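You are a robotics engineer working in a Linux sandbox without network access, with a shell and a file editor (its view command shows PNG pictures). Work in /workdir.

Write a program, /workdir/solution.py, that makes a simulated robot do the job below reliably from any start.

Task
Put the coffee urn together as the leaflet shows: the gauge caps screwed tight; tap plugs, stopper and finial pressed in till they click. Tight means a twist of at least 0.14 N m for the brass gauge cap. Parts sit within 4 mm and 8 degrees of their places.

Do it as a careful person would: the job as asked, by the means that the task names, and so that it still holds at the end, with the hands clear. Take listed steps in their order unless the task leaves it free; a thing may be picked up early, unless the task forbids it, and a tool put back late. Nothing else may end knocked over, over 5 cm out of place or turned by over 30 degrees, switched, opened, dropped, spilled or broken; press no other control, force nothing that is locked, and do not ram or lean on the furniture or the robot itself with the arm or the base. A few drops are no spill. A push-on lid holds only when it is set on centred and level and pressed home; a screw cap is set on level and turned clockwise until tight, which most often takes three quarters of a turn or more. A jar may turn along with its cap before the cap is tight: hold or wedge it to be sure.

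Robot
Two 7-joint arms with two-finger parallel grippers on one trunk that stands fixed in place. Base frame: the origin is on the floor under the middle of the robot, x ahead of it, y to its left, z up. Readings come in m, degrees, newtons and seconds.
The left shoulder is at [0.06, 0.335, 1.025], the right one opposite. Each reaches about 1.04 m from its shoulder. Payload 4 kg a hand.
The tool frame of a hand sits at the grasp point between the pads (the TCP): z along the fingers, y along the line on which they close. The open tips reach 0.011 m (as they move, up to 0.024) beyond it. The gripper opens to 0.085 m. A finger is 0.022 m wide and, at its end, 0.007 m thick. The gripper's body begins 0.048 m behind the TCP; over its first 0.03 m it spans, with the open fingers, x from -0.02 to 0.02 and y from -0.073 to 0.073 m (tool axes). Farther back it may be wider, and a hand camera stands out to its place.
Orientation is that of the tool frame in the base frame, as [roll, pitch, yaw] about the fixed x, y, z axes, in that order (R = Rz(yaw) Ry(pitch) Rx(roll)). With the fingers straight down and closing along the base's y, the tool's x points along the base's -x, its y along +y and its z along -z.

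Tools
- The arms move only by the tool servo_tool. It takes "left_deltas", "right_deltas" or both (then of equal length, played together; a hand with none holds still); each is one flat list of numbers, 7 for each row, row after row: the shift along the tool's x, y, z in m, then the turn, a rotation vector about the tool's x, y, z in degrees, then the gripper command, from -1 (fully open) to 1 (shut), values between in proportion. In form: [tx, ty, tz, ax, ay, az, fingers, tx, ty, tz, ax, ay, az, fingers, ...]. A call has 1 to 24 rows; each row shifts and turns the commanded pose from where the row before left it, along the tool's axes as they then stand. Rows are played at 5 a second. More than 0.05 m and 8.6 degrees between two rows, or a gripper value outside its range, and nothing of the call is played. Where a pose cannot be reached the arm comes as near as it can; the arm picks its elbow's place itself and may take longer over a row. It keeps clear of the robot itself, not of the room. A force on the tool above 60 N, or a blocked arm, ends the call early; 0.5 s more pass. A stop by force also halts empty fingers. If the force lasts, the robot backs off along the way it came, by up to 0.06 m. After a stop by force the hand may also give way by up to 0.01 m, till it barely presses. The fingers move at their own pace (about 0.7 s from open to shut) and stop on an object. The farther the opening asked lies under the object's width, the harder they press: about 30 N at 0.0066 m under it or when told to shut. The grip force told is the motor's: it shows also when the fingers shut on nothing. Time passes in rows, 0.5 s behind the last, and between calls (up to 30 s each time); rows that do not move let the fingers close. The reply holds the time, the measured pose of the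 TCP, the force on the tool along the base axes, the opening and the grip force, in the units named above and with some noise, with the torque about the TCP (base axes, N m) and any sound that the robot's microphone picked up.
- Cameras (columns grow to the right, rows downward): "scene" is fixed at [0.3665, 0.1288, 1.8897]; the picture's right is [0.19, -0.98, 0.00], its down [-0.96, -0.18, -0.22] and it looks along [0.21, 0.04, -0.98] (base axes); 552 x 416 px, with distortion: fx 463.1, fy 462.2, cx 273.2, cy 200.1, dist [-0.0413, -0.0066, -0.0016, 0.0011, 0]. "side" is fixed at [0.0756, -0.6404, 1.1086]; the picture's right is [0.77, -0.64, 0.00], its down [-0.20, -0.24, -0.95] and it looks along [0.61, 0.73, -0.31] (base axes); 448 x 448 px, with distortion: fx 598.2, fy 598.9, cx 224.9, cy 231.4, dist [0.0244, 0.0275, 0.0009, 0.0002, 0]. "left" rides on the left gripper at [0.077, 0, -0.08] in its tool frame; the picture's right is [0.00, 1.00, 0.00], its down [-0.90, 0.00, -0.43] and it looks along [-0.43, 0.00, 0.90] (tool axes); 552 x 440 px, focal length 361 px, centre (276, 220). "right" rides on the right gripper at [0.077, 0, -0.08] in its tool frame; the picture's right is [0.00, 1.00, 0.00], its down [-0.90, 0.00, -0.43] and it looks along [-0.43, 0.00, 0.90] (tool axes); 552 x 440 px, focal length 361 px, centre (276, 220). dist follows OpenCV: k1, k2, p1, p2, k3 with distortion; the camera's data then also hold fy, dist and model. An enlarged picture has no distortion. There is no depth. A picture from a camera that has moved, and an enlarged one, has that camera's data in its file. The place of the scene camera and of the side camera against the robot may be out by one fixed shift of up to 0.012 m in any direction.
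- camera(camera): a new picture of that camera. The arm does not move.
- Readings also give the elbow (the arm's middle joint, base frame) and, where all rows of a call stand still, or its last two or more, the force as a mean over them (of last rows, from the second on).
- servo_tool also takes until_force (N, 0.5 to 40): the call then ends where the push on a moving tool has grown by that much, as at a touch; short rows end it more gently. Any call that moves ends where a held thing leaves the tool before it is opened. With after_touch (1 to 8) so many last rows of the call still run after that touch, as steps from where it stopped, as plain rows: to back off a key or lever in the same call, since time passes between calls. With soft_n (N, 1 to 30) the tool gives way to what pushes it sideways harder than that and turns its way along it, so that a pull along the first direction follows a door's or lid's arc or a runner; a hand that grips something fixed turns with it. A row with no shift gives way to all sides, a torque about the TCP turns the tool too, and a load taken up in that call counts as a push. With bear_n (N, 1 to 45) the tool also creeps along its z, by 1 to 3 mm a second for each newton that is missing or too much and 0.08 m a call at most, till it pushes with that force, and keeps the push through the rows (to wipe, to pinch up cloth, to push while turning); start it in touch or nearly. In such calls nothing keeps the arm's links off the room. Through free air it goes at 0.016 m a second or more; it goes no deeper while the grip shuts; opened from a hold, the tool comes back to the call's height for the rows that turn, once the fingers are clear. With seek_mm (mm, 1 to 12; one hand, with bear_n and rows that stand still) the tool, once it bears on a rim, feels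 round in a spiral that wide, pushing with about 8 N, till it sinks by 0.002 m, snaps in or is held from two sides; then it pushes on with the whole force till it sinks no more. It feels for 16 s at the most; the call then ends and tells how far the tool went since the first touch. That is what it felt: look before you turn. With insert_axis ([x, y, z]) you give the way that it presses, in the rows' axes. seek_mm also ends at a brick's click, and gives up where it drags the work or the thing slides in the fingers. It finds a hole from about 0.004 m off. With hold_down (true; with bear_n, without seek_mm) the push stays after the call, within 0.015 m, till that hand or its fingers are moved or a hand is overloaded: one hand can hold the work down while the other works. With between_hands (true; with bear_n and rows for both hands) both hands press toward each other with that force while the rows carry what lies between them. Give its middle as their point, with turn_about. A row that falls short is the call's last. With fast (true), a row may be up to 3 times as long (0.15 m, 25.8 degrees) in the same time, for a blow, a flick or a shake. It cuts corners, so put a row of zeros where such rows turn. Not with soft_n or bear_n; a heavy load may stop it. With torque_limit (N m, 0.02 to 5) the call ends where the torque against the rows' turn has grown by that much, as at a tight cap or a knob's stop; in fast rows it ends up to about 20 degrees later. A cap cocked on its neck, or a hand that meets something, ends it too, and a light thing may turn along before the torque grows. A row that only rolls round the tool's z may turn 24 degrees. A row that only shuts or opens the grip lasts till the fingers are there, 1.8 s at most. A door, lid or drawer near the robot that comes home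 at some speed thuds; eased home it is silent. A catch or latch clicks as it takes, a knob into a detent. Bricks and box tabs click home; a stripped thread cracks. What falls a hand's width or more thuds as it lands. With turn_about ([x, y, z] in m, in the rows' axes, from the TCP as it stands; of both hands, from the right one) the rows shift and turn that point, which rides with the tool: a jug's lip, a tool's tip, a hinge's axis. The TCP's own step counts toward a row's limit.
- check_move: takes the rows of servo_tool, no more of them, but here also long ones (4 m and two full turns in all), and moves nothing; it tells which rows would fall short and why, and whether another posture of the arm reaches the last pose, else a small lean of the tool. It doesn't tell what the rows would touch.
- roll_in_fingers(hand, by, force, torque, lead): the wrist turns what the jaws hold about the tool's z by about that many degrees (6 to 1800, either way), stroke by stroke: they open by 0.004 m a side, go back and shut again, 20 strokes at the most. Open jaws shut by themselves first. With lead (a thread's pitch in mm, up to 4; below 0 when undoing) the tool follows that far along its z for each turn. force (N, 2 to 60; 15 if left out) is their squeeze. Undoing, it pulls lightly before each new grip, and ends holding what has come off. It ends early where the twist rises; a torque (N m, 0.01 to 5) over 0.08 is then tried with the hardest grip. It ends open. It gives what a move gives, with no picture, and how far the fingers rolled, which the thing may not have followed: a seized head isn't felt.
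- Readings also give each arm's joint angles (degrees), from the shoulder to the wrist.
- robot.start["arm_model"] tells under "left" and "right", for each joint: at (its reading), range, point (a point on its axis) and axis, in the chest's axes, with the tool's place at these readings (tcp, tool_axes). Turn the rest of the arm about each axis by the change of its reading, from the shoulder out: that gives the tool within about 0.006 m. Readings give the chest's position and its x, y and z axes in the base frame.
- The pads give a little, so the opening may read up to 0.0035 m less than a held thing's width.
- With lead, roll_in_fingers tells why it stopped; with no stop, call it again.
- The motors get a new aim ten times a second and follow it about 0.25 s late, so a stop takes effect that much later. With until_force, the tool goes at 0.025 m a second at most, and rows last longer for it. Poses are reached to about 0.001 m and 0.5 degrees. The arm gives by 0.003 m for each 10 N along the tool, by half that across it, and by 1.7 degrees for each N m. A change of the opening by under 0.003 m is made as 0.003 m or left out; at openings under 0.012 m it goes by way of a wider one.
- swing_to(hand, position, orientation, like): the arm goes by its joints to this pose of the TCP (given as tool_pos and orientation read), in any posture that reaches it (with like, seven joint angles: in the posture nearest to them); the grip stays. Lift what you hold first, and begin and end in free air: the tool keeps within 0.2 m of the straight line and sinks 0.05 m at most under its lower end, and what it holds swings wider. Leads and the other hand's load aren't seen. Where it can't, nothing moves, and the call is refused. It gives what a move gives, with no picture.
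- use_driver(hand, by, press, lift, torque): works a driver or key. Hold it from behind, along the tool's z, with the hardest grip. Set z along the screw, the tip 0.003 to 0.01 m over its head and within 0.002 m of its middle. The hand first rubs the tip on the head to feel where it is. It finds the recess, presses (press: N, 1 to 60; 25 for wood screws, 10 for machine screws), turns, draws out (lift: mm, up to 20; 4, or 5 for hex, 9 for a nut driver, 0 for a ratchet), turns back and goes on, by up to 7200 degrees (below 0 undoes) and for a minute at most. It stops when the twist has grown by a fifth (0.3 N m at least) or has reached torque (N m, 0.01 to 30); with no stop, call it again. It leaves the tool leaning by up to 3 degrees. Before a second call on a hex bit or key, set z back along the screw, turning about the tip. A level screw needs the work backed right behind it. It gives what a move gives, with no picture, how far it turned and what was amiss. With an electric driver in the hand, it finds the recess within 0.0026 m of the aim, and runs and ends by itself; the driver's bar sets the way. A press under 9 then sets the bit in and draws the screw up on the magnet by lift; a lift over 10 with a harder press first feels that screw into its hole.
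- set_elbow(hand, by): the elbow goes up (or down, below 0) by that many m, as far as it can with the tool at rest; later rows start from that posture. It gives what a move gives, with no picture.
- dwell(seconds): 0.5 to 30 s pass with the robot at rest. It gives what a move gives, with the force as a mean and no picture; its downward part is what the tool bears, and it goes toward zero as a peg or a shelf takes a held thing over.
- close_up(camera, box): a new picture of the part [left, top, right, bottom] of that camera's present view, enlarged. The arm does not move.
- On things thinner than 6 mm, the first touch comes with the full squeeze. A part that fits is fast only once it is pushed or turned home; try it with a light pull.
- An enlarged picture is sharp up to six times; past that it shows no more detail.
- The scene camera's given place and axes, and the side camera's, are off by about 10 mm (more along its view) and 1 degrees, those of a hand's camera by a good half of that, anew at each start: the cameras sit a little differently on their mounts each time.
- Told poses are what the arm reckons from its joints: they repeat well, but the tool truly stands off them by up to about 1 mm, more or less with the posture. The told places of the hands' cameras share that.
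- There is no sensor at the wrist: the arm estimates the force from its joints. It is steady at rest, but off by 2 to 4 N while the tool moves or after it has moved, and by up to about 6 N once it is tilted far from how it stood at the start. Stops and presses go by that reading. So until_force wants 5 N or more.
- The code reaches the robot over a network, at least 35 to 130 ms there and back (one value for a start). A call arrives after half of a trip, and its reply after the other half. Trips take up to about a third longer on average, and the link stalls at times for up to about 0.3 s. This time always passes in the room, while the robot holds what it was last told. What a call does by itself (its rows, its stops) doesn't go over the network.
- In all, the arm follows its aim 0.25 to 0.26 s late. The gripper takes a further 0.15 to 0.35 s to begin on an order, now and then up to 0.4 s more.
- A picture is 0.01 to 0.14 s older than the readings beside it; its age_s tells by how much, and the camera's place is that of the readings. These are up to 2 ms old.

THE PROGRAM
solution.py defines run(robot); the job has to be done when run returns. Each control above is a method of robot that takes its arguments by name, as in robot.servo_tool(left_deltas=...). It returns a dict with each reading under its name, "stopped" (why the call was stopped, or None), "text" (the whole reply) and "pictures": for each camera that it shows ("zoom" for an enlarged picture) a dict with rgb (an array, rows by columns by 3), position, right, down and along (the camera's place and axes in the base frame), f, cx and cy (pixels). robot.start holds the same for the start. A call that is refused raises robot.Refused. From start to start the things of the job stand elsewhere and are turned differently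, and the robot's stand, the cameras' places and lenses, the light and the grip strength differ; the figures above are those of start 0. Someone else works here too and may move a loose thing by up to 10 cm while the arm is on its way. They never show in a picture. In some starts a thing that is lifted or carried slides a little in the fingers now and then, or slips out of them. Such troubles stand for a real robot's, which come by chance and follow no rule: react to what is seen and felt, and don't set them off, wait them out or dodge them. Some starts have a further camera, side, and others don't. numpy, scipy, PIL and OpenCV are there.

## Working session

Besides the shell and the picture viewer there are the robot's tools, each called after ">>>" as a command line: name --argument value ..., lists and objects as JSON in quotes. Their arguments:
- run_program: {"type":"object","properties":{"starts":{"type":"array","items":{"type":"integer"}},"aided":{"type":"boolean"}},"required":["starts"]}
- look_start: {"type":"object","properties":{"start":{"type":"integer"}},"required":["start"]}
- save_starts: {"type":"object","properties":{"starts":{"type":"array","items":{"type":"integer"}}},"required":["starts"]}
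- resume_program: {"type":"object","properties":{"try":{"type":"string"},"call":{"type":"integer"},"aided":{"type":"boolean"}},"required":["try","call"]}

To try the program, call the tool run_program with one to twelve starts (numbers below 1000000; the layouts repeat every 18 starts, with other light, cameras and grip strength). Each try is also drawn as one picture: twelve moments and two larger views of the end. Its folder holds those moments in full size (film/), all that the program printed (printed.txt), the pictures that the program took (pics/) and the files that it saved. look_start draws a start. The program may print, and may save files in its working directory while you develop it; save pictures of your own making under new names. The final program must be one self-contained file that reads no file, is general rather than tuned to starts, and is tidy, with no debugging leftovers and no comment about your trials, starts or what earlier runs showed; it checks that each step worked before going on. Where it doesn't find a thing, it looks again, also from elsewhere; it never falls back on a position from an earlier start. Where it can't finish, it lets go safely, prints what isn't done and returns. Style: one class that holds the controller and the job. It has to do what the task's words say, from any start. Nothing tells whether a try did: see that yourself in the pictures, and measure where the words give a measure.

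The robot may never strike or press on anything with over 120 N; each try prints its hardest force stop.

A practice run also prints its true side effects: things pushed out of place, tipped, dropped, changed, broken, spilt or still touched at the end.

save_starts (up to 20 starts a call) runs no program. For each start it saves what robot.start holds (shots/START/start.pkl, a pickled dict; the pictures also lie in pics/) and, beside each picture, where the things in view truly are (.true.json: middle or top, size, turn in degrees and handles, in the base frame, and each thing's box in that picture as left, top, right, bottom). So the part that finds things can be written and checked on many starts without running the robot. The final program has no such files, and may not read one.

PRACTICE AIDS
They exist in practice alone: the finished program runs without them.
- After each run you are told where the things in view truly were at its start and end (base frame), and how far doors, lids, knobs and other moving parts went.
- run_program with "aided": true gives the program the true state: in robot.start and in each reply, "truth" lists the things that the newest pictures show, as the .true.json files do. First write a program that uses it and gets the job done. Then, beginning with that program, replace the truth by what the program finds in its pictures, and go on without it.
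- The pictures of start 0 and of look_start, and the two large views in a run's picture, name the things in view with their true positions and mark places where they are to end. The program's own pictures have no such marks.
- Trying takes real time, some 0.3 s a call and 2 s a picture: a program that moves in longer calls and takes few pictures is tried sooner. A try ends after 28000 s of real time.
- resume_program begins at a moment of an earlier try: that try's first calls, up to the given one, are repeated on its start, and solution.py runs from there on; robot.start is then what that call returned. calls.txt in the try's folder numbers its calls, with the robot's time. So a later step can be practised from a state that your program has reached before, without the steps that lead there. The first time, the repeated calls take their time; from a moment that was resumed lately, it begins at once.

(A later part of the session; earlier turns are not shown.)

```bash
cd /workdir; cat src/e_job.py | head -420
```

```text
    # ------------------------------------------------------------ planning

    def cheapest(self, hand, part, grip, options, load=False):
        """The best of the options, once reach and room along each way from the part into free air are counted in."""
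        for option in options:
            option.cost += self.strain(hand, option.way)
        best, obstacles, least = SimpleNamespace(cost=np.inf), self.obstacles(part), -2.5 if self.held else 0.3
        for option in sorted(options, key=lambda option: option.cost):
            if option.cost >= best.cost:
                break
            way, opened = option.way, hand_skin(round(option.opening))
            if self.gaps(opened, way[:1], obstacles, 1).min() < least:
                continue
            first, *later = [between(a, b, 12) for a, b in zip(way, way[1:])]
            later = sum(later, []) + [shifted(way[-1], UP * rise) for rise in range(30, 240, 30)]
            gaps = np.r_[self.gaps(hand_skin(round(grip.width)), way[:1], obstacles, 7),
                         self.gaps(opened, way[:1] + first + later, obstacles, 7)]
            if gaps.min() < least:
                continue
            if load:
                carried = [shifted(pose, option.lift) @ inverse(grip.pose) for pose in first * option.slanted + later]
                if self.gaps(skin_of(part.kind), carried, obstacles, 1).min() < -1:
                    continue
            option.cost += (np.maximum(7 - gaps, 0) ** 2).sum() / 6
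            best = min(best, option, key=lambda option: option.cost)
        return best

    def plan_pick(self, hand, part, grip, home=None):
        """The way from the grasp into free air, with the opening and the part's pose that go with it.

        An oblong part is taken so that it needs little turning to get the tool to its home pose.
        """
        how, wide, options = HANDLING[part.kind], part.kind in WIDE, []
        narrowest, obstacles = hand_skin(round(grip.width + how.spare[-1])), self.obstacles(part)
        for pose in spins(part.kind, part.pose):
            grasp = pose @ grip.pose
            askew = 0 if wide else abs(grasp[2, 1])
            if grasp[2, 2] > -0.4 or askew > 0.35 or self.gaps(narrowest, [grasp], obstacles, 1).min() < 0:
                continue
            turn = gap_between(grasp, home)[1] if home is not None and part.kind in OBLONG else 0
            off, back = how.lift * (pose[:3, 2] if wide else UP), np.cross(grasp[:3, 1], UP)
            retreats = [(0, 0 * back), (3, 35 * back), (4, 70 * back)]
            if how.slide:
                retreats.append((9, self.way_out(part.kind)))
            routes = [(cost, off, off + UP * 15 + retreat, False) for cost, retreat in retreats]
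            routes += [(10, -25 * grasp[:3, 2], -length * grasp[:3, 2], True) for length in (60, 110) if not wide]
            for (cost, near, far, slanted), (rank, spare) in itertools.product(routes, enumerate(how.spare)):
                options.append(SimpleNamespace(
                    cost=cost + 2 * rank + 40 * askew + turn / 25, pose=pose, opening=grip.width + spare,
                    way=[grasp, shifted(grasp, near), shifted(grasp, far)], lift=how.lift * UP - off, slanted=slanted))
        return self.cheapest(hand, part, grip, options, load=True)

    def plan_place(self, hand, part, grip, base, seat):
        """The way from the seat back into free air, with the opening and the seat as turned for this hand."""
        how, options = HANDLING[part.kind], []
        for pose in spins(part.kind, seat):
            home = base.pose @ pose @ grip.pose
            way = [home, shifted(home, UP * (how.entry + 5))]
            way.append(shifted(way[-1], self.way_out(part.kind)))
            if home[2, 2] < 0.2:
                options.append(SimpleNamespace(cost=0, way=way, opening=grip.width + how.spare[-1], seat=pose))
        return self.cheapest(hand, part, grip, options)

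    def plan_set_down(self, hand, part, grip):
        """The way up from the roomiest place on the hand's half of the table, with the part as upright as can be."""
        spots = np.array([(x, MIDDLE + y * SIDES[hand]) for x in range(560, 681, 20) for y in range(140, 381, 20)])
        taken = np.vstack([apply(thing.pose, skin_of(thing.kind)[::3]) for thing in self.things if thing is not part])
        room = np.linalg.norm(spots[:, None] - taken[:, :2], axis=2).min(1)
        spot = spots[np.argmax(np.minimum(room, 110) - 0.02 * np.linalg.norm(spots - spots.mean(0), axis=1))]
        options = []
        for (lean, rest), yaw in itertools.product(rests(part.kind), range(0, 360, 20)):
            down = upright(*spot, self.table, yaw) @ rest @ grip.pose
            next_grasp = pose_of((*spot, self.table + 50), hand_axes(yaw, 90 - lean))
            if downward(down):
                cost = lean / 2 + (min(self.strain(hand, [next_grasp]), 40) if 0 < lean < 180 else 0)
                options.append(SimpleNamespace(cost=cost, way=[down, shifted(down, UP * 40)],
                                               opening=grip.width + HANDLING[part.kind].spare[-1]))
        return self.cheapest(hand, part, grip, options)

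    def way_out(self, kind):
        """From just over a part's entry to where the way up is free."""
        slide = HANDLING[kind].slide
        return -slide * self.one_of('urn').pose[:3, 0] if slide else UP * 18

    def plan(self, kind, base, seat):
        """Which loose part to take, with which hand and how: for its seat, or else for a better place on the table."""
        for final in (True, False):
            plans = []
            for grip, part, hand in itertools.product(sorted(grips(kind, final), key=lambda grip: grip.cost),
                                                      self.loose(kind), SIDES):
                if grip.cost >= min((plan.cost for plan in plans), default=np.inf) or len(plans) > 11:
                    break
                if (part.pose[1, 3] - MIDDLE) * SIDES[hand] < -120:
                    continue
                if final:
                    end = self.plan_place(hand, part, grip, base, seat)
                    plan = self.plan_pick(hand, part, grip, end.way[0]) if end.cost < np.inf else end
                else:
                    plan = self.plan_pick(hand, part, grip)
                    end = self.plan_set_down(hand, part, grip) if plan.cost < np.inf else plan
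                cost = grip.cost + plan.cost + end.cost
                if cost < np.inf:
                    plans.append(altered(plan, cost=cost, hand=hand, part=part, grip=grip, final=final))
            if plans:
                return min(plans, key=lambda plan: plan.cost)
        for part in self.loose(kind):
            self.forget(part)
        raise RuntimeError(f'there is no room to take the {kind}')

    # ------------------------------------------------------------ taking a part

    def loose(self, kind):
        return [thing for thing in self.things if thing.kind == kind and not thing.seated]

    def find(self, kind, seat, attempt):
        """Makes sure that a loose part of this kind is known and still there, looking from more places if need be."""
        side = self.loose(kind)[0].pose[1, 3] if self.loose(kind) else self.last_seen[kind]
        hands = sorted(SIDES, key=lambda hand: -SIDES[hand] * (side - MIDDLE))
        if kind in self.fallen and self.missing(kind) and abs(self.last_seen[kind] - seat[1, 3]) < 100:
            self.search_seat(hands[0], kind, seat)
            if any(gap_between(part.pose, seat)[0] < 15 for part in self.loose(kind)):
                return
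        numbers = np.roll(range(len(VIEWPOINTS)), -(attempt // 2))
        for some in (numbers[:2], numbers[2:]):
            for hand, number in itertools.product(hands, some):
                view = self.overview(hand, number)
                self.take_stock(view)
                if self.missing(kind) and (kind in self.fallen or not self.loose(kind)):
                    self.search_fallen(view, kind)
                if self.loose(kind):
                    return
        raise LookupError(f'the {kind} is nowhere to be seen')

    def pick(self, plan):
        """Takes a part as planned, after a last look at where it is."""
        hand, part, grip = plan.hand, plan.part, plan.grip
        self.note('pick', part.kind, hand, plan.cost, plan.opening, yaw_of(plan.pose), lean_of(grip.pose))  #DEV
        if lean_of(part.pose) > 10 or not plan.final: self.note('!', 'lean', lean_of(part.pose), 'final', plan.final, 'w', grip.width, 'world', 180 - lean_of(plan.way[0]))  #DEV
        self.fingers[hand] = plan.opening
        self.travel(hand, plan.way[-1])
        view = self.look(hand)
        pose, quality = self.follow(view, part, 5)
        self.note('before', pose[:3, 3] - part.pose[:3, 3], quality, self.true(part.kind, pose))  #DEV
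        if quality < 0.6 * SURE[part.kind]:
            part.pose, quality = self.follow(view, part, 16)
            if quality < 1.3 * SURE[part.kind]:
                self.forget(part)
            raise RuntimeError(f'the {part.kind} is not where it was')
        if part.kind == 'cap':
            reverse, rival = self.settle(view, part, flipped('cap', pose), 2)
            if rival > quality + 0.08:
                part.pose = reverse
                raise RuntimeError('the cap lies the other way round')
        way, part.pose = [pose @ inverse(part.pose) @ step for step in plan.way], pose
        self.go(hand, way[1], step=15)
        self.move(hand, way[0], step=10, until_force=8)
        grasp = self.tool(hand)
        if gap_between(grasp, way[0])[0] < 3:
            self.set_fingers(hand, grip.squeeze)
        if not self.grips_something(hand) or abs(self.width(hand) - grip.width + 0.3) > grip.slack:
            self.set_fingers(hand, plan.opening)
            self.move(hand, *way[1:], step=12)
            self.awkward.append((hand, way[-1]))
            self.forget(part, fallen=True)
            raise RuntimeError(f'the fingers did not get round the {part.kind}')
        part.in_hand = inverse(grasp) @ way[0] @ inverse(grip.pose)
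        part.in_hand[1, 3] = inverse(grip.pose)[1, 3]
        part.hand, part.grip, part.final, self.held = hand, grip, plan.final, part
        lifted = [shifted(step, plan.lift) for step in way[1:]]
        if self.move(hand, *lifted, step=12)['stopped']:
            self.move(hand, lifted[-1], step=12, until_force=10)
        self.check_grip(self.look(hand))

    def check_grip(self, view):
        """Makes sure that the part is still in the fingers, and measures how it sits there."""
        part = self.held
        form, known = SHAPES[part.kind], view.tool @ part.in_hand
        if not self.grips_something(part.hand):
            part.pose, self.held = known, None
            self.forget(part, fallen=True)
            raise RuntimeError(f'the {part.kind} has slipped out of the fingers')
        if part.grip.squeeze:
            form = warped(form, np.diag([1, self.width(part.hand) / part.grip.width, 1, 1]))
        if part.final:
            pose, quality = fit_in_fingers(view, form, known, self.obstacles(), part.kind in WIDE)
            self.mark(view, SHAPES[part.kind], pose, self.obstacles(), quality)  #DEV
            self.note('grip', quality, self.true(part.kind, pose))  #DEV
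            if gap_between(known, pose)[0] > 2: self.note('slid', (inverse(known) @ pose)[:3, 3], gap_between(known, pose)[1])  #DEV
            if quality > 0.3:
                part.in_hand = inverse(view.tool) @ pose

    def set_down(self):
        """Sets the held part down on the table, to be searched for and taken anew."""
        part, hand = self.held, self.held.hand
        plan = self.plan_set_down(hand, part, altered(part.grip, pose=inverse(part.in_hand)))
        if plan.cost == np.inf:
            raise RuntimeError(f'there is no room to set the {part.kind} down')
        down, above = plan.way
        self.travel(hand, above)
        self.awkward.append((hand, above))
        self.move(hand, shifted(down, UP * 12), shifted(down, -UP), step=8, until_force=6)
        self.ease_off(hand)
        self.set_fingers(hand, plan.opening)
        part.pose, self.held = down @ part.in_hand, None
        self.note('!', 'set down', lean_of(part.pose), 180 - lean_of(down), self.true(part.kind, part.pose))  #DEV
        self.forget(part, fallen=True)
        self.move(hand, above, step=12)

    # ------------------------------------------------------------ putting it in

    def remeasure(self, view, base, spot):
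        """Measures anew, round a spot, the thing that a part goes on; tells whether it is still about there."""
        if share_in_sight(view, SHAPES[base.kind], base.pose, self.in_front_of(view, base)) < 0.22:
            return True
        pose, quality = self.settle(view, base, base.pose, 3, spot, by_colour=False)
        self.note('base', base.kind, apply(pose, spot) - apply(base.pose, spot), yaw_of(pose), quality)  #DEV
        if quality > 0.38:
            self.carry_along(base, pose)
        return quality > 0.38

    def check_base(self, view, base, seat):
        """Makes sure that the thing that a part goes on is still in its place."""
        if not self.remeasure(view, base, seat[:3, 3]):
            if base.kind != 'urn':
                self.forget(base, fallen=True)
            raise RuntimeError(f'the {base.kind} is not to be seen where it was')

    def place(self, base, seat):
        """Brings the held part into its seat on the base and lets it go."""
        part, hand, how = self.held, self.held.hand, HANDLING[self.held.kind]
        plan = self.plan_place(hand, part, altered(part.grip, pose=inverse(part.in_hand)), base, seat)
        if plan.cost == np.inf:
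            part.final = False
            raise RuntimeError(f'there is no room to put the {part.kind} in as it is held')

        def above(height, aside=(0, 0, 0)):
            home = base.pose @ plan.seat
            home = upright(*home[:3, 3] - how.short * base.pose[:3, 0], yaw_of(home))
            return shifted(home, UP * height + aside) @ inverse(part.in_hand)

        def look():
            view = self.look(hand)
            self.check_grip(view)
            self.check_base(view, base, plan.seat)

        self.note('place', plan.cost, yaw_of(plan.seat))  #DEV
        self.travel(hand, plan.way[-1])
        look()
        outside = self.way_out(part.kind) * (how.slide > 0)
        try:
            if how.slide:
                self.go(hand, above(how.entry + 6, outside), step=10)
            for aside in TRIES_ASIDE:
                self.go(hand, above(how.entry + 6, aside + 0.6 * outside), step=10, until_force=10)
                look()
                self.go(hand, above(how.entry + 4, aside), step=10, until_force=10)
                if (self.slip_on if how.squeeze else self.insert)(part, above(0, aside)):
                    break
                self.move(hand, above(how.entry + 6, aside), step=10, until_force=10)
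                self.aims[hand] = None
            else:
                part.final = False
                raise RuntimeError(f'the {part.kind} does not go into its seat')
            if how.short:
                self.move(hand, shifted(self.tool(hand), (how.short + 1.5) * base.pose[:3, 0]), step=2, until_force=6)
            self.set_fingers(hand, plan.opening)
            if how.squeeze and self.sticks(part, above(0)):
                part.final = False
                raise RuntimeError(f'the {part.kind} got stuck on the end of the glass')
        except RuntimeError:
            self.leave(hand, part.kind, above(how.entry + 6)[2, 3] - self.tool(hand)[2, 3])
            raise
        part.pose, part.seated, self.held = base.pose @ plan.seat, True, None
        self.leave(hand, part.kind)

    def slip_on(self, seal, home):
        """Lets the squeezed seal round out on the end of the glass and slides it down from there."""
        how = HANDLING[seal.kind]
        self.move(seal.hand, shifted(home, UP * (how.entry + 0.5)), step=2)
        self.set_fingers(seal.hand, how.width - 2.2)
        self.move(seal.hand, shifted(home, UP * 0.5), step=1.5, until_force=25)
        self.ease_off(seal.hand)
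        self.note('height', 0.0, self.true(seal.kind, self.tool(seal.hand) @ seal.in_hand))  #DEV
        return True

    def sticks(self, seal, home):
        """Feels whether a seal that was let go has stayed above its seat; if so, draws it off the glass."""
        hand, how = seal.hand, HANDLING[seal.kind]
        opening = self.fingers[hand]
        self.move(hand, shifted(home, UP * 10), step=4)
        self.set_fingers(hand, 14.5)
        stuck = self.grips_something(hand) and self.width(hand) > 14
        self.note('!' if stuck else 'free', self.width(hand), self.true(seal.kind, home @ seal.in_hand))  #DEV
        self.set_fingers(hand, opening)
        if stuck:
            self.move(hand, shifted(home, UP * 5.5), step=4, until_force=8)
            self.set_fingers(hand, 15.5)
            self.move(hand, shifted(home, UP * (how.entry + 4)), step=5)
            self.set_fingers(hand, how.squeeze - 1)
        return stuck

    def insert(self, part, home):
        """Lowers the tool from just over the part's guides to its home pose; tells whether the part went in."""
        hand, how = part.hand, HANDLING[part.kind]

        def height():
            return self.tool(hand)[2, 3] - home[2, 3]

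        self.clicked = False
        for _ in range(3):
            levels = [level for level in (how.entry - 8, 17) if 2 < level < min(how.entry, height()) - 5]
            for level in levels + [-1.5]:
                if self.move(hand, shifted(home, UP * level), step=8, until_force=8)['stopped']:
                    break
            self.note('height', height(), self.true(part.kind, self.tool(hand) @ part.in_hand))  #DEV
            before = height()
            if before < (7 if how.clicks else 3) or self.clicked or how.slide or part.kind == 'glass' and before > 85:
                break
            self.feel_for_hole(hand)
            if height() > before - 1.5:
                break
            home[:2, 3] = self.tool(hand)[:2, 3]
        # A part that has slid down or sagged in the fingers arrives early.
        arrived = height() < (3.5 if part.kind in WIDE and part.kind != 'tray' else min(how.entry - 1, 12))
        for force in (22, 36):
            if arrived and how.clicks and not self.clicked:
                self.move(hand, shifted(home, -UP * 28), step=4, until_force=force)
        self.ease_off(hand)
        return self.clicked if how.clicks else arrived

    def leave(self, hand, kind, lift=24):
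        """Draws the hand back from a part's seat."""
        lifted = shifted(self.tool(hand), UP * lift)
        self.move(hand, lifted, self.within_reach(hand, shifted(lifted, self.way_out(kind))), step=12)

    def inspect(self, hand, part):
        """The pose of a part near its seat as measured from two viewpoints, and how well they bear it out."""
        first = self.look(hand)
        if part.kind in WIDE:
            self.remeasure(first, self.one_of('urn'), UP * 198)
        pose, quality = self.settle(first, part, part.pose, 4)
        raised = shifted(self.tool(hand), UP * 15)
        self.move(hand, raised, shifted(raised, 110 * np.cross(raised[:3, 1], UP)))
        second = self.look(hand)
        pose, support = triangulate(first, second, SHAPES[part.kind], pose, np.arange(-3, 13), self.obstacles(part))
        self.mark(second, SHAPES[part.kind], pose, self.obstacles(part), support)  #DEV
        self.note('seated', part.kind, pose[:3, 3] - part.pose[:3, 3], quality, support, self.true(part.kind, pose, True))  #DEV
        return pose, (quality + support) / 2

    def sits(self, part):
        """Whether a part that was let go shows in its seat."""
        urn, tray = self.one_of('urn'), self.one_of('tray')
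        if part.kind == 'grid':
            return grid_sits(self.look(part.hand), tray.pose, part.pose, self.obstacles(part, tray))
        if part.kind == 'tray':
            view = self.view_of_urn(part.hand)
            self.remeasure(view, urn, (-150, 0, 4))
            pose, quality = self.settle(view, part, part.pose, 10)
            distance, angle = gap_between(pose, part.pose)
            self.note('seated', part.kind, (inverse(urn.pose) @ pose)[:3, 3], quality, self.true(part.kind, pose, True))  #DEV
            part.pose = pose
            return quality > SURE['tray'] and distance < 3.3 and angle < 4
        pose, quality = self.inspect(part.hand, part)
        part.pose[:2, 3] = pose[:2, 3]
        return quality > SURE_SEATED and (part.kind not in WIDE or np.hypot(*(pose - urn.pose)[:2, 3]) < 3.2)

    def roll(self, hand, degrees):
        """Turns a cap on its thread; gives the degrees rolled and whether the twist rose to the torque."""
        reply = self.call('roll_in_fingers', hand=hand, by=degrees, force=20, torque=CAP_TORQUE,
                          lead=np.sign(degrees) * CAP_PITCH)
        self.aims[hand] = None
        self.trace(hand, None, reply)  #DEV
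        rolled = re.search(r'fingers rolled: -?([\d.]+)', reply['text'])
        return np.sign(degrees) * float(rolled[1] if rolled else 0), 'rose to the torque' in reply['text']

    def tighten(self, cap, attempt):
        """Screws a cap that rests on its neck down until the twist rises."""
        urn = self.one_of('urn')
        seat = min((upright(*at, 204 + tip_of(28)) for at in GAUGES),
                   key=lambda seat: gap_between(urn.pose @ seat, cap.pose)[0])

        def above(height):
            return pose_of(apply(urn.pose @ seat, UP * height), hand_axes(0, 0))

        hand = min(SIDES, key=lambda hand: self.strain(hand, [above(40)]))
        if attempt:
            self.check_urn(hand)
        self.fingers[hand] = 40
        self.travel(hand, above(40))
        self.check_base(self.look(hand), urn, inverse(urn.pose) @ cap.pose)
        try:
            self.go(hand, above(20), step=15)
            self.go(hand, above(0), step=10, until_force=8)
            for _ in range(3):
                rolled, tight = self.roll(hand, 1500)
                cap.rolled += rolled
                if tight:
                    break
            if tight and cap.rolled < CAP_LEAST_TURN:
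                self.roll(hand, -cap.rolled - 60)
                cap.rolled = 0
                raise RuntimeError('the cap sits cocked on its thread')
            if not tight:
                raise RuntimeError('the cap does not get tight')
        finally:
            self.set_fingers(hand, 42)
            self.leave(hand, 'cap')
        cap.pose = shifted(cap.pose, -UP * CAP_TRAVEL)

    # ------------------------------------------------------------ the job

    def check_urn(self, hand):
        """Looks whether the urn still stands where it did, and finds it anew if not."""
        urn, view = self.one_of('urn'), self.overview(hand, 1)
        if self.settle(view, urn, urn.pose, 2)[1] < 0.4:
            self.carry_along(urn, self.find_urn(view))

    @staticmethod
    def lies_in(part, seat):
```

```bash
cd /workdir; sed -n 420,520p src/e_job.py; grep -n "pick pot" runs/068_start179/out.txt; awk '/pick pot/{f=1} f' runs/068_start179/out.txt | head -60 | cut -c1-260
```

```text
    def lies_in(part, seat):
        """Whether a round part that needs no pressing was found right in its seat."""
        plain = not HANDLING[part.kind].clicks and part.kind not in OBLONG
        x, y, z = (part.pose - seat)[:3, 3]
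        return plain and np.hypot(x, y) < 2.2 and abs(z) < 3.5 and lean_of(part.pose) < 3

    def put_in(self, kind, base_kind, seat, attempt):
        """One attempt at a step of the leaflet, going on from wherever the last one ended."""
        if self.missing(base_kind) or self.loose(base_kind):
            if self.held:
                self.set_down()
            self.persist(8, self.put_in, *next(step for step in LEAFLET if step[0] == base_kind))
        base = self.one_of(base_kind)
        if self.held is None:
            self.find(kind, base.pose @ seat, attempt)
            for part in self.loose(kind):
                if self.lies_in(part, base.pose @ seat):
                    self.note('!', 'lies in its seat', self.true(kind, part.pose, True))  #DEV
                    part.seated = True
                    return part
            plan = self.plan(kind, base, seat)
            if kind in ('tray', 'pot'):  # The urn is out of sight while these go in.
                if attempt:
                    self.check_urn(plan.hand)
                self.check_base(self.view_of_urn(plan.hand), base, seat)
            self.pick(plan)
        else:
            self.check_grip(self.look(self.held.hand))
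            if self.held.final:
                self.check_urn(self.held.hand)
        part = self.held
        if not part.final:
            self.set_down()
            raise RuntimeError(f'the {kind} has to be taken anew')
        self.place(base, seat)
        try:
            if self.sits(part):
                return part
            raise RuntimeError(f'the {kind} does not sit as it should')
        except RuntimeError:
            self.forget(part, fallen=True)
            raise

    def persist(self, attempts, step, *arguments):
        """Does a step, and tries again where it fails; the step is told how many attempts went before."""
        for attempt in range(attempts):
            try:
                return step(*arguments, attempt)
            except RuntimeError as trouble:
                if attempt == attempts - 1:
                    raise
                print(f'Trying again: {trouble}.')

    def prepare(self, hand, _attempt):
        """Calibrates a hand's camera and finds the parts on its half of the table."""
        self.park(hand)
        self.calibrate_camera(hand)
        self.take_stock(self.overview(hand))

    def assemble(self, steps):
        """Works through the steps, striking off each one that is done."""
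        self.park('right')
        for hand in SIDES:
            self.persist(3, self.prepare, hand)
        for hand, number in itertools.product(reversed(SIDES), (2, 1)):
            if any(self.missing(kind) for kind in SURE):
                self.take_stock(self.overview(hand, number))
        while steps:
            self.awkward = []
            part = self.persist(20, self.put_in, *steps[0])
            if part.kind == 'cap':
                part.rolled = 0
                self.persist(3, self.tighten, part)
            steps.pop(0)

    def withdraw(self, hand, _attempt):
        """Sets down what the hand still holds and takes it clear."""
        if self.held and self.held.hand == hand and self.grips_something(hand):
            self.set_down()
        self.park(hand)

    def build(self):
        """Does the whole job, tells what is not done if it has to stop, and takes the hands clear."""
        steps = list(LEAFLET)
        try:
            self.assemble(steps)
            print('The coffee urn is put together.')
        except Exception as trouble:
            if not isinstance(trouble, (RuntimeError, LookupError)) or isinstance(trouble, (KeyError, IndexError)): print(traceback.format_exc())  #DEV
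            print(f'Stopped: {trouble}. Not done: {", ".join(kind for kind, _, _ in steps)}.')
        for hand in SIDES:
            try:
                self.persist(3, self.withdraw, hand)
            except RuntimeError as trouble:
                print(f'The {hand} hand is not clear: {trouble}.')


def run(robot):
    UrnBuilder(robot).build()
587:   pick pot left 4.33 22 0.00 150.00
   pick pot left 4.33 22 0.00 150.00
#474 t=832 l [768.6 370.8 891.8] e[-0.7 1.4 -0.2][-0.0 0.1 0.1] F[0.8 -3.1 1.1] w=21.9 g=0.0 j=[-15,46,-20,78,24,30,-14] 
   pic 136 #475
   before [-0.5 0.1 0.0] 0.64 
#476 t=833 l [769.3 368.8 877.3] e[0.5 -0.7 0.2][-0.0 0.1 0.1] F[0.9 -1.4 1.4] w=21.9 g=0.1 j=[-14,47,-19,79,25,28,-14] 
#477 t=835 l [769.3 368.9 851.7] e[0.5 -0.6 -0.4][-0.0 0.1 0.1] F[1.8 -2.6 2.2] w=21.9 g=0.1 j=[-14,48,-17,80,25,24,-15] 
#478 t=836 l [769.3 369.1 852.9]  F[2.1 -2.7 1.8] w=5.1 g=31.1 j=[-13,48,-17,80,25,24,-15] 
#479 t=838 l [768.5 370.3 891.4] e[-0.3 0.8 -0.7][-0.3 -0.1 -0.4] F[2.4 -1.7 -2.8] w=5.1 g=31.1 j=[-16,46,-20,78,24,29,-12] 
   pic 137 #480
   grip 0.60 
   place 2.30 -15.00
#482 t=843 l [723.2 156.6 1093.8] e[0.6 -5.4 23.9][0.0 -2.4 -0.2] F[1.6 -2.6 22.0] w=7.5 g=32.6 j=[0,32,-27,66,22,53,-12] 
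Trying again: the left hand did not get where it should: out of reach.
   pic 138 #484
   grip 0.16 
#486 t=846 l [616.7 119.9 1073.5] e[27.4 15.0 -33.5][0.2 1.6 -3.0] F[1.9 -0.9 0.1] w=0.0 g=25.5 j=[12,23,-20,82,26,54,-38] ['stopped in row 5 (left hand): the held thing left the tool; the commanded pose is now the measured one']
Trying again: the left hand did not get where it should: stopped in row 5 (left hand): the held thing left the tool; the commanded pose is now the measured one.
   pic 139 #487
Trying again: the pot has slipped out of the fingers.
#488 t=848 l [616.3 119.9 1120.3] e[-0.4 0.0 0.3][0.0 0.2 -0.0] F[0.5 -1.2 0.4] w=0.0 g=25.2 j=[12,22,-21,74,23,62,-34] 
#489 t=851 lswing [469.7 410.6 1120.0] e[-0.3 0.6 0.0][0.2 0.2 0.1] F[2.7 -2.0 0.5] w=0.0 g=25.3 j=[-22,-3,-6,101,-8,58,19] 
#491 t=855 r [696.3 106.9 1074.1] e[0.4 -0.2 0.1][0.0 -0.0 0.1] F[0.2 1.7 -0.7] w=85.2 g=0.1 j=[40,50,-14,34,37,72,-50] 
   pic 140 #492
   base urn [-0.0 -0.4 -0.2] -0.09 0.30
#493 t=857 r [586.4 106.6 1089.4] e[0.1 -0.1 0.3][0.1 0.0 -0.0] F[-1.8 0.0 -0.4] w=85.2 g=0.1 j=[44,36,-14,58,40,68,-64] 
   pic 141 #494
   seated pot [2.9 -3.7 6.0] 0.14 0.11 
#496 t=858 r [593.0 111.6 1105.4] e[-0.0 0.7 -0.5][0.2 -0.0 -0.3] F[-1.7 0.7 -0.5] w=85.2 g=0.0 j=[43,41,-16,45,35,78,-57] 
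   pic 142 #497
   pic 143 #498
   lead pot [717.1 110.4 880.4] 0.32 
   pic 144 #499
   lead pot [711.0 91.8 741.1] 0.31 
   pic 145 #500
   lead pot [509.8 94.7 741.1] 0.35 
   pic 146 #501
   lead pot [619.0 -112.2 741.1] 0.29 
   pic 147 #502
   lead pot [682.3 436.7 741.1] 0.29 
   pic 148 #503
   lead pot [762.7 -164.0 741.1] 0.25 
#505 t=882 r [483.5 -140.2 1050.2] e[0.3 -1.1 1.5][-0.3 -0.1 0.3] F[-0.3 0.8 -0.3] w=85.2 g=0.1 j=[18,8,-17,103,22,50,-45] 
   pic 149 #506
   pic 150 #507
   examined pot [488.7 97.2 782.0] 88.47 (0.07 0.62) True 
#509 t=891 r [745.8 38.8 1083.3] e[1.0 0.1 -1.8][0.1 0.2 0.0] F[-0.9 1.2 -0.3] w=85.2 g=0.1 j=[28,49,-18,34,28,70,-29] 
   pic 151 #510
   pic 152 #511
   examined pot [710.3 105.5 903.8] 142.87 (0.13 0.27) False 
#513 t=900 r [654.7 -295.8 1044.2] e[-1.1 -0.4 1.2][0.0 0.1 -0.2] F[0.4 1.1 -0.9] w=85.2 g=0.1 j=[-48,46,-65,77,8,56,56] 
   pic 153 #514
   pic 154 #515
   examined pot [723.8 73.4 791.7] 173.61 (-0.01 0.32) False 
#517 t=908 r [723.5 -147.9 1069.0] e[0.3 1.2 0.3][-0.1 0.0 -0.0] F[-1.5 1.0 -2.3] w=85.2 g=0.1 j=[14,37,-9,56,16,64,-25] 
   pic 155 #518
   pic 156 #519
   lead pot [762.9 -186.3 739.5] 0.20 
   pic 157 #520
   lead pot [676.7 -94.4 739.5] 0.27 
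   pic 158 #521
```

```bash
cd /workdir; cat src/d_robot.py | head -330
```

```text
class UrnBuilder:
    """Drives both arms and puts the coffee urn together."""

    def __init__(self, robot):
        self.robot = robot
        self.state = robot.start
        self.fingers = {hand: 85.0 for hand in SIDES}
        self.mounts = {hand: inverse(self.tool(hand)) @ self.told_camera(robot.start['pictures'][hand])
                       for hand in SIDES}
        self.aims = {hand: None for hand in SIDES}
        self.whites = {}
        self.table = TABLE.z
        self.things = []
        self.last_seen = dict.fromkeys(SHAPES, MIDDLE)
        self.fallen = set()
        self.held = None
        self.clicked = False
        self.awkward = []

    # ------------------------------------------------------------ arms

    def call(self, control, **arguments):
        """Uses one of the robot's controls and takes in its readings."""
        try:
            reply = getattr(self.robot, control)(**arguments)
        except self.robot.Refused as refusal:
            raise RuntimeError(f'{control} was refused: {refusal}') from refusal
        if 'left_tool_pos' in reply:
            self.state = reply
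        self.clicked |= 'snap' in reply['text']
        return reply

    def tool(self, hand):
        axes = Rotation.from_euler('xyz', self.state[f'{hand}_orientation'], degrees=True).as_matrix()
        return pose_of(1000 * np.array(self.state[f'{hand}_tool_pos']), axes)

    def width(self, hand):
        return 1000 * self.state[f'{hand}_width']

    def grips_something(self, hand):
        """Whether the fingers bear on a thing that keeps them from the opening asked."""
        if self.fingers[hand] == 0:
            return self.width(hand) > 1.2
        return self.state[f'{hand}_gripper_force'] > 1.2

    def origin(self, hand):
        """Where the next rows begin: at the tool, or at its last aim if something holds it back from there."""
        return self.tool(hand) if self.aims[hand] is None else self.aims[hand]

    def rows(self, hand, poses):
        """One row of servo_tool for each pose."""
        rows = []
        for start, end in zip([self.origin(hand), *poses], poses):
            step = inverse(start) @ end
            turn = Rotation.from_matrix(step[:3, :3]).as_rotvec(degrees=True)
            rows.append([*step[:3, 3] / 1000, *turn, np.clip(1 - self.fingers[hand] / 42.5, -1, 1)])
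        return np.array(rows)

    def move(self, hand, *goals, step=35.0, **options):
        """Goes straight from goal to goal, with a short rest at each; gives the last reply."""
        poses = []
        for start, goal in zip([self.origin(hand), *goals], goals):
            poses += between(start, goal, step) + [goal]
        rows = self.rows(hand, poses)
        for first in range(0, len(rows), 24):
            reply = self.call('servo_tool', **{f'{hand}_deltas': rows[first:first + 24].ravel().tolist()}, **options)
            if reply['stopped']:
                break
        played = not reply['stopped'] and 'out of reach' not in reply['text']
        held_back = 'until_force' in options and gap_between(self.tool(hand), goals[-1])[0] > 2.2
        self.aims[hand] = goals[-1] if played and held_back else None
        self.trace(hand, goals[-1], reply)  #DEV
        return reply

    def go(self, hand, *goals, **options):
        """A move through free air that has to arrive."""
        reply = self.move(hand, *goals, **options)
        if not reply['stopped'] and gap_between(self.tool(hand), goals[-1])[0] > 3:
            self.call('dwell', seconds=1.0)
            self.aims[hand] = None
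        distance, angle = gap_between(self.tool(hand), goals[-1])
        if reply['stopped'] or distance > 6 or angle > 3:
            raise RuntimeError(f'the {hand} hand did not get where it should: {reply["stopped"] or "out of reach"}')

    def ease_off(self, hand):
        """Takes the aim back to the height at which something holds the tool."""
        aim = self.aims[hand]
        if aim is not None:
            self.move(hand, shifted(aim, UP * (self.tool(hand) - aim)[2, 3]), step=8)

    def feel_for_hole(self, hand):
        """Bears down lightly and feels round in a spiral till the tool sinks."""
        self.aims[hand] = None
        rows = self.rows(hand, [self.tool(hand)] * 2)
        reply = self.call('servo_tool', **{f'{hand}_deltas': rows.ravel().tolist()}, bear_n=9, seek_mm=3,
                          insert_axis=(-UP @ self.tool(hand)[:3, :3]).tolist())
        self.trace(hand, None, reply, 'bear')  #DEV
        return reply

    def set_fingers(self, hand, width):
        self.fingers[hand] = width
        row = self.rows(hand, [self.tool(hand)])[0]
        reply = self.call('servo_tool', **{f'{hand}_deltas': [0.0] * 6 + [float(row[6])]})
        self.trace(hand, None, reply)  #DEV
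        return reply

    def swing(self, hand, pose, like=EASY_POSTURE):
        angles = Rotation.from_matrix(pose[:3, :3]).as_euler('xyz', degrees=True)
        self.call('swing_to', hand=hand, position=(pose[:3, 3] / 1000).tolist(), orientation=angles.tolist(), like=like)
        self.aims[hand] = None
        self.trace(hand, pose, self.state, 'swing')  #DEV

    def overhead(self, hand, pose):
        """The pose raised above everything on the table."""
        return self.within_reach(hand, shifted(pose, UP * max(FREE_HEIGHT - pose[2, 3], 0)))

    def within_reach(self, hand, pose):
        """The pose, drawn in level toward the shoulder as far as the arm's length asks."""
        wrist = apply(pose, (0, 0, -310)) - SHOULDERS[hand]
        room = np.sqrt(max(705 ** 2 - wrist[2] ** 2, 1)) / np.hypot(*wrist[:2])
        return shifted(pose, wrist * (1, 1, 0) * min(room - 1, 0))

    def park(self, hand):
        """Takes the hand out of the way and unwinds its arm."""
        if self.tool(hand)[2, 3] < FREE_HEIGHT - 15:
            self.move(hand, self.overhead(hand, self.tool(hand)))
        self.swing(hand, pose_of((470, 70 + 340 * SIDES[hand], FREE_HEIGHT), hand_axes(0, 25)))

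    # ------------------------------------------------------------ keeping clear

    def obstacles(self, *without):
        return [LEAFLET_STAND] + [(SHAPES[thing.kind], thing.pose) for thing in self.things
                                  if not any(thing is other for other in (*without, self.held))]

    def gaps(self, points, poses, obstacles, within):
        """Distances from points that ride with the tool through these poses to each solid near them."""
        points = np.vstack([apply(pose, points) for pose in poses])
        heights = points[:, 2].copy()
        over_table = heights.min() - self.table - 0.5
        gaps = [within if over_table > 0 else over_table]
        for form, pose in obstacles:
            low = points[heights < apply(pose, form.corners)[:, 2].max() + within]
            gaps += gaps_to(form, apply(inverse(pose), low), within)
        return np.array(gaps)

    def strain(self, hand, poses):
        """A cost for poses near the ends of the arm's reach, turned far from its line, or like some that failed."""
        cost = 0.0
        for pose in poses:
            wrist, tcp = apply(pose, [(0, 0, -310), (0, 0, 0)]) - SHOULDERS[hand]
            span, facing = np.linalg.norm(wrist), np.cross(pose[:3, 1], -UP)
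            aside = np.degrees(np.arctan2(np.cross(tcp, facing)[2], tcp[:2] @ facing[:2]))
            if not (275 if self.held else 285) < span < 712 or abs(aside) > 160:
                return np.inf
            cost = max(cost, (aside / 35) ** 2 + max(span - 660, 350 - span, 0) / 12)
        failures = [gap_between(poses[-1], pose) for other, pose in self.awkward if other == hand]
        return cost + 15 * sum(distance < 80 and angle < 20 for distance, angle in failures)

    def relief(self):
        """For each 5 mm square of the floor, the height above which a hand or its load passes safely."""
        unseen = [skin_of(kind)[:, 2].max() for kind in SURE if self.missing(kind)]
        heights = np.full((400, 400), self.table + max([30.0, *unseen]))
        for thing in self.things:
            if thing is not self.held:
                points = apply(thing.pose, skin_of(thing.kind))
                np.maximum.at(heights, squares(points), points[:, 2])
        return cv2.dilate(heights, cv2.getStructuringElement(cv2.MORPH_ELLIPSE, (9, 9))) + 20

    def low_way(self, start, goal, points):
        """Poses that lead round the things in the way to a goal near the table, if there is room for that."""
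        drop = start[2, 3] - goal[2, 3]
        if not 0 < drop < 40 or any(self.missing(kind) for kind in SURE):
            return None
        level = shifted(goal, UP * min(drop, 16))
        for share in (0.25, 0.5, 0.75, 1):
            corner = shifted(level, (start - goal)[:3, 3] * (0, share, 0))
            poses = between(start, corner, 12) + between(corner, level, 12)
            if self.gaps(points, poses, self.obstacles(), 12).min() > 11:
                return [corner, level, goal]
        return None

    def way_to(self, hand, goal):
        """Poses that lead to the goal over the things in the way; a load stays as low as they allow."""
        start, points = self.tool(hand), hand_skin(round(max(self.width(hand), self.fingers[hand])))
        stations, relief = [start, *between(start, goal, 30, 12)], self.relief()
        lowest = np.array([pose[2, 3] for pose in stations])
        if self.held:
            points = np.r_[points, apply(self.held.in_hand, skin_of(self.held.kind))]
            lowest[1:-1] = lowest.min()
            if way := self.low_way(start, goal, points):
                return way
        for _ in range(2):
            clouds = [apply(pose, points) - UP * pose[2, 3] for pose in stations]
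            needs = np.pad([(relief[squares(cloud)] - cloud[:, 2]).max() for cloud in clouds], 1)
            heights = np.max([needs[:-2], needs[1:-1], needs[2:], lowest], axis=0)
            heights = np.minimum(np.maximum.accumulate(heights), np.maximum.accumulate(heights[::-1])[::-1])
            stations = [self.within_reach(hand, shifted(pose, UP * (height - pose[2, 3])))
                        for pose, height in zip(stations, heights)]
        places = np.array([pose[:3, 3] for pose in (start, *stations, goal)])
        bends = np.linalg.norm(np.diff(places, 2, axis=0), axis=1) > 4
        steps = np.linalg.norm(places[1:-1, None] - places[[0, -1]], axis=2).min(1) > 2
        return list(itertools.compress(stations, bends & steps)) + [goal]

    def travel(self, hand, goal):
        """Brings the hand to the goal, in another posture of the arm if the present one does not get there."""
        other = 'left' if hand == 'right' else 'right'
        if (self.tool(other)[1, 3] - 70) * SIDES[other] < 300 or self.tool(other)[2, 3] < FREE_HEIGHT - 50:
            self.park(other)
        self.awkward.append((hand, goal))
        for attempt in range(3):
            if attempt == 1:
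                self.park(hand)
            if attempt == 2:
                self.swing(hand, self.overhead(hand, goal))
            goals = self.way_to(hand, goal)
            if self.can_follow(hand, goals):
                self.awkward.pop()
                return self.go(hand, *goals)
        raise RuntimeError(f'the {hand} arm cannot reach its goal')

    def can_follow(self, hand, goals):
        reply = self.call('check_move', **{f'{hand}_deltas': self.rows(hand, goals).ravel().tolist()})
        if 'every row' not in reply['text']: self.note('check', reply['text'])  #DEV
        return 'every row is in reach' in reply['text']

    # ------------------------------------------------------------ looking

    @staticmethod
    def told_camera(picture):
        left, _, right = np.linalg.svd(np.array([picture['right'], picture['down'], picture['along']]).T)
        return pose_of(1000 * np.array(picture['position']), left @ right)

    def look(self, hand, box=None):
        """A picture of the hand's camera, or of a box of its view, ready for fitting shapes."""
        if box is None:
            picture = self.call('camera', camera=hand)['pictures'][hand]
        else:
            picture = self.call('close_up', camera=hand, box=box)['pictures']['zoom']
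        rgb = np.asarray(picture['rgb'])
        if hand not in self.whites:
            values = rgb.reshape(-1, 3).astype(np.float32)
            light = values.mean(1)
            plain = (np.ptp(values, axis=1) < 0.3 * light) & (light > np.percentile(light, 40))
            self.whites[hand] = np.median(values[plain], 0)
        view = SimpleNamespace(hand=hand, f=picture['f'], centre=np.array([picture['cx'], picture['cy']]),
                               tool=self.tool(hand), mount=self.mounts[hand],
                               gripper=gripper_shape(self.width(hand))[0], **developed(rgb, self.whites[hand]))
        self.keep(view)  #DEV
        return view

    def look_closer(self, view, points):
        """An enlarged picture of the part of the view in which these points lie."""
        places = pixels(view, np.eye(4), points)
        size = np.array(view.rgb.shape[1::-1])
        half = size / 2 * np.clip(((np.ptp(places, axis=0) + 24) / size).max(), 0.25, 1)
        middle = np.clip((places.min(0) + places.max(0)) / 2, half, size - half)
        return self.look(view.hand, [int(edge) for edge in (*middle - half, *middle + half)])

    def look_from(self, hand, pose):
        self.fingers[hand] = self.fingers[hand] if self.held else 85.0
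        self.travel(hand, pose)
        return self.look(hand)

    def stance(self, hand, eye, heading, tilt):
        """The tool's pose that puts the camera at the eye point."""
        axes = hand_axes(heading, tilt)
        return self.within_reach(hand, pose_of(eye - axes @ self.mounts[hand][:3, 3], axes))

    def viewpoints(self, hand):
        return [self.stance(hand, (x, MIDDLE + y * SIDES[hand], self.table + z), heading * SIDES[hand], tilt)
                for x, y, z, heading, tilt in VIEWPOINTS]

    def overview(self, hand, number=0):
        """A picture of the hand's half of the table; each number is another viewpoint."""
        return self.look_from(hand, self.viewpoints(hand)[number])

    def view_of_urn(self, hand, aside=15, tilt=40, beside=0):
        """A near picture of the urn, from so many degrees off the arm's line to it, and aimed so far beside it."""
        middle = apply(self.one_of('urn').pose, (-50, beside, 150))
        heading = np.degrees(np.arctan2(*(middle - SHOULDERS[hand])[1::-1])) + aside * SIDES[hand]
        eye = middle - 270 * hand_axes(heading, tilt) @ self.mounts[hand][:3, 2]
        return self.look_from(hand, self.stance(hand, eye, heading, tilt))

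    def calibrate_camera(self, hand):
        """Finds how the camera sits on its mount, first by the fingers, then by the urn seen from four places."""
        view = self.overview(hand, 1)
        self.mounts[hand] = view.mount = inverse(find_fingers([view], self.width(hand))) @ view.tool @ view.mount
        if self.one_of('urn') is None:
            self.things.append(SimpleNamespace(kind='urn', seated=True, pose=self.find_urn(view)))
        urn = self.one_of('urn')
        views = [self.view_of_urn(hand, *where) for where in ((-55, 35, 0), (0, 42, 70), (0, 42, -70), (50, 38, 0))]
        for depths in ((-6, -3, 0, 3, 6), (0,)):
            urns = [max((self.settle(view, urn, shifted(urn.pose, UP * depth), 5) for depth in depths),
                        key=lambda fit: fit[1]) for view in views]
            fingers = find_fingers([*views, view], self.width(hand))
            self.mounts[hand], urn.pose, error = calibrate(views, [fit[0] for fit in urns], fingers)
            self.note('calibrated', hand, [fit[1] for fit in urns], error, urn.pose[:3, 3], yaw_of(urn.pose))  #DEV
            for each in views:
                each.mount = self.mounts[hand]
        self.table = urn.pose[2, 3]
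        if error > 0.8:
            raise RuntimeError(f'the {hand} camera does not see the urn clearly')

    def one_of(self, kind):
        return next((thing for thing in self.things if thing.kind == kind), None)

    def find_urn(self, view):
        """The urn's pose, wherever it stands in the view."""
        anchors = [upright(x, y, self.table, yaw) for x in range(600, 861, 65) for y in range(-85, 306, 65)
                   for yaw in range(-40, 41, 8)]
        urn = self.one_of('urn') or SimpleNamespace(kind='urn')
        fits = [self.settle(view, urn, shifted(pose, UP * depth), 8)
                for _, pose in scan(view, URN, anchors, grid((33, 33, 0), 5), 5)[:4] for depth in (-6, 0, 6)]
        pose, quality = max(fits, key=lambda fit: fit[1])
        self.note('urn', pose[:3, 3], quality)  #DEV
        if quality < 0.3:
            raise RuntimeError('the urn is not to be seen')
        return pose

    def in_front_of(self, view, thing):
        """All that may hide a thing in the view."""
        load = [(SHAPES[self.held.kind], view.tool @ self.held.in_hand)] if self.held else []
        return self.obstacles(thing) + load

    def settle(self, view, thing, pose, reach, pivot=None, by_colour=True):
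        """The pose of a thing at rest that lies within reach of a guess, and how well the picture bears it out."""
        bearing, others = pose_of(rotation=pose[:3, :3]), self.in_front_of(view, thing)
        form = warped(SHAPES[thing.kind], bearing)
```

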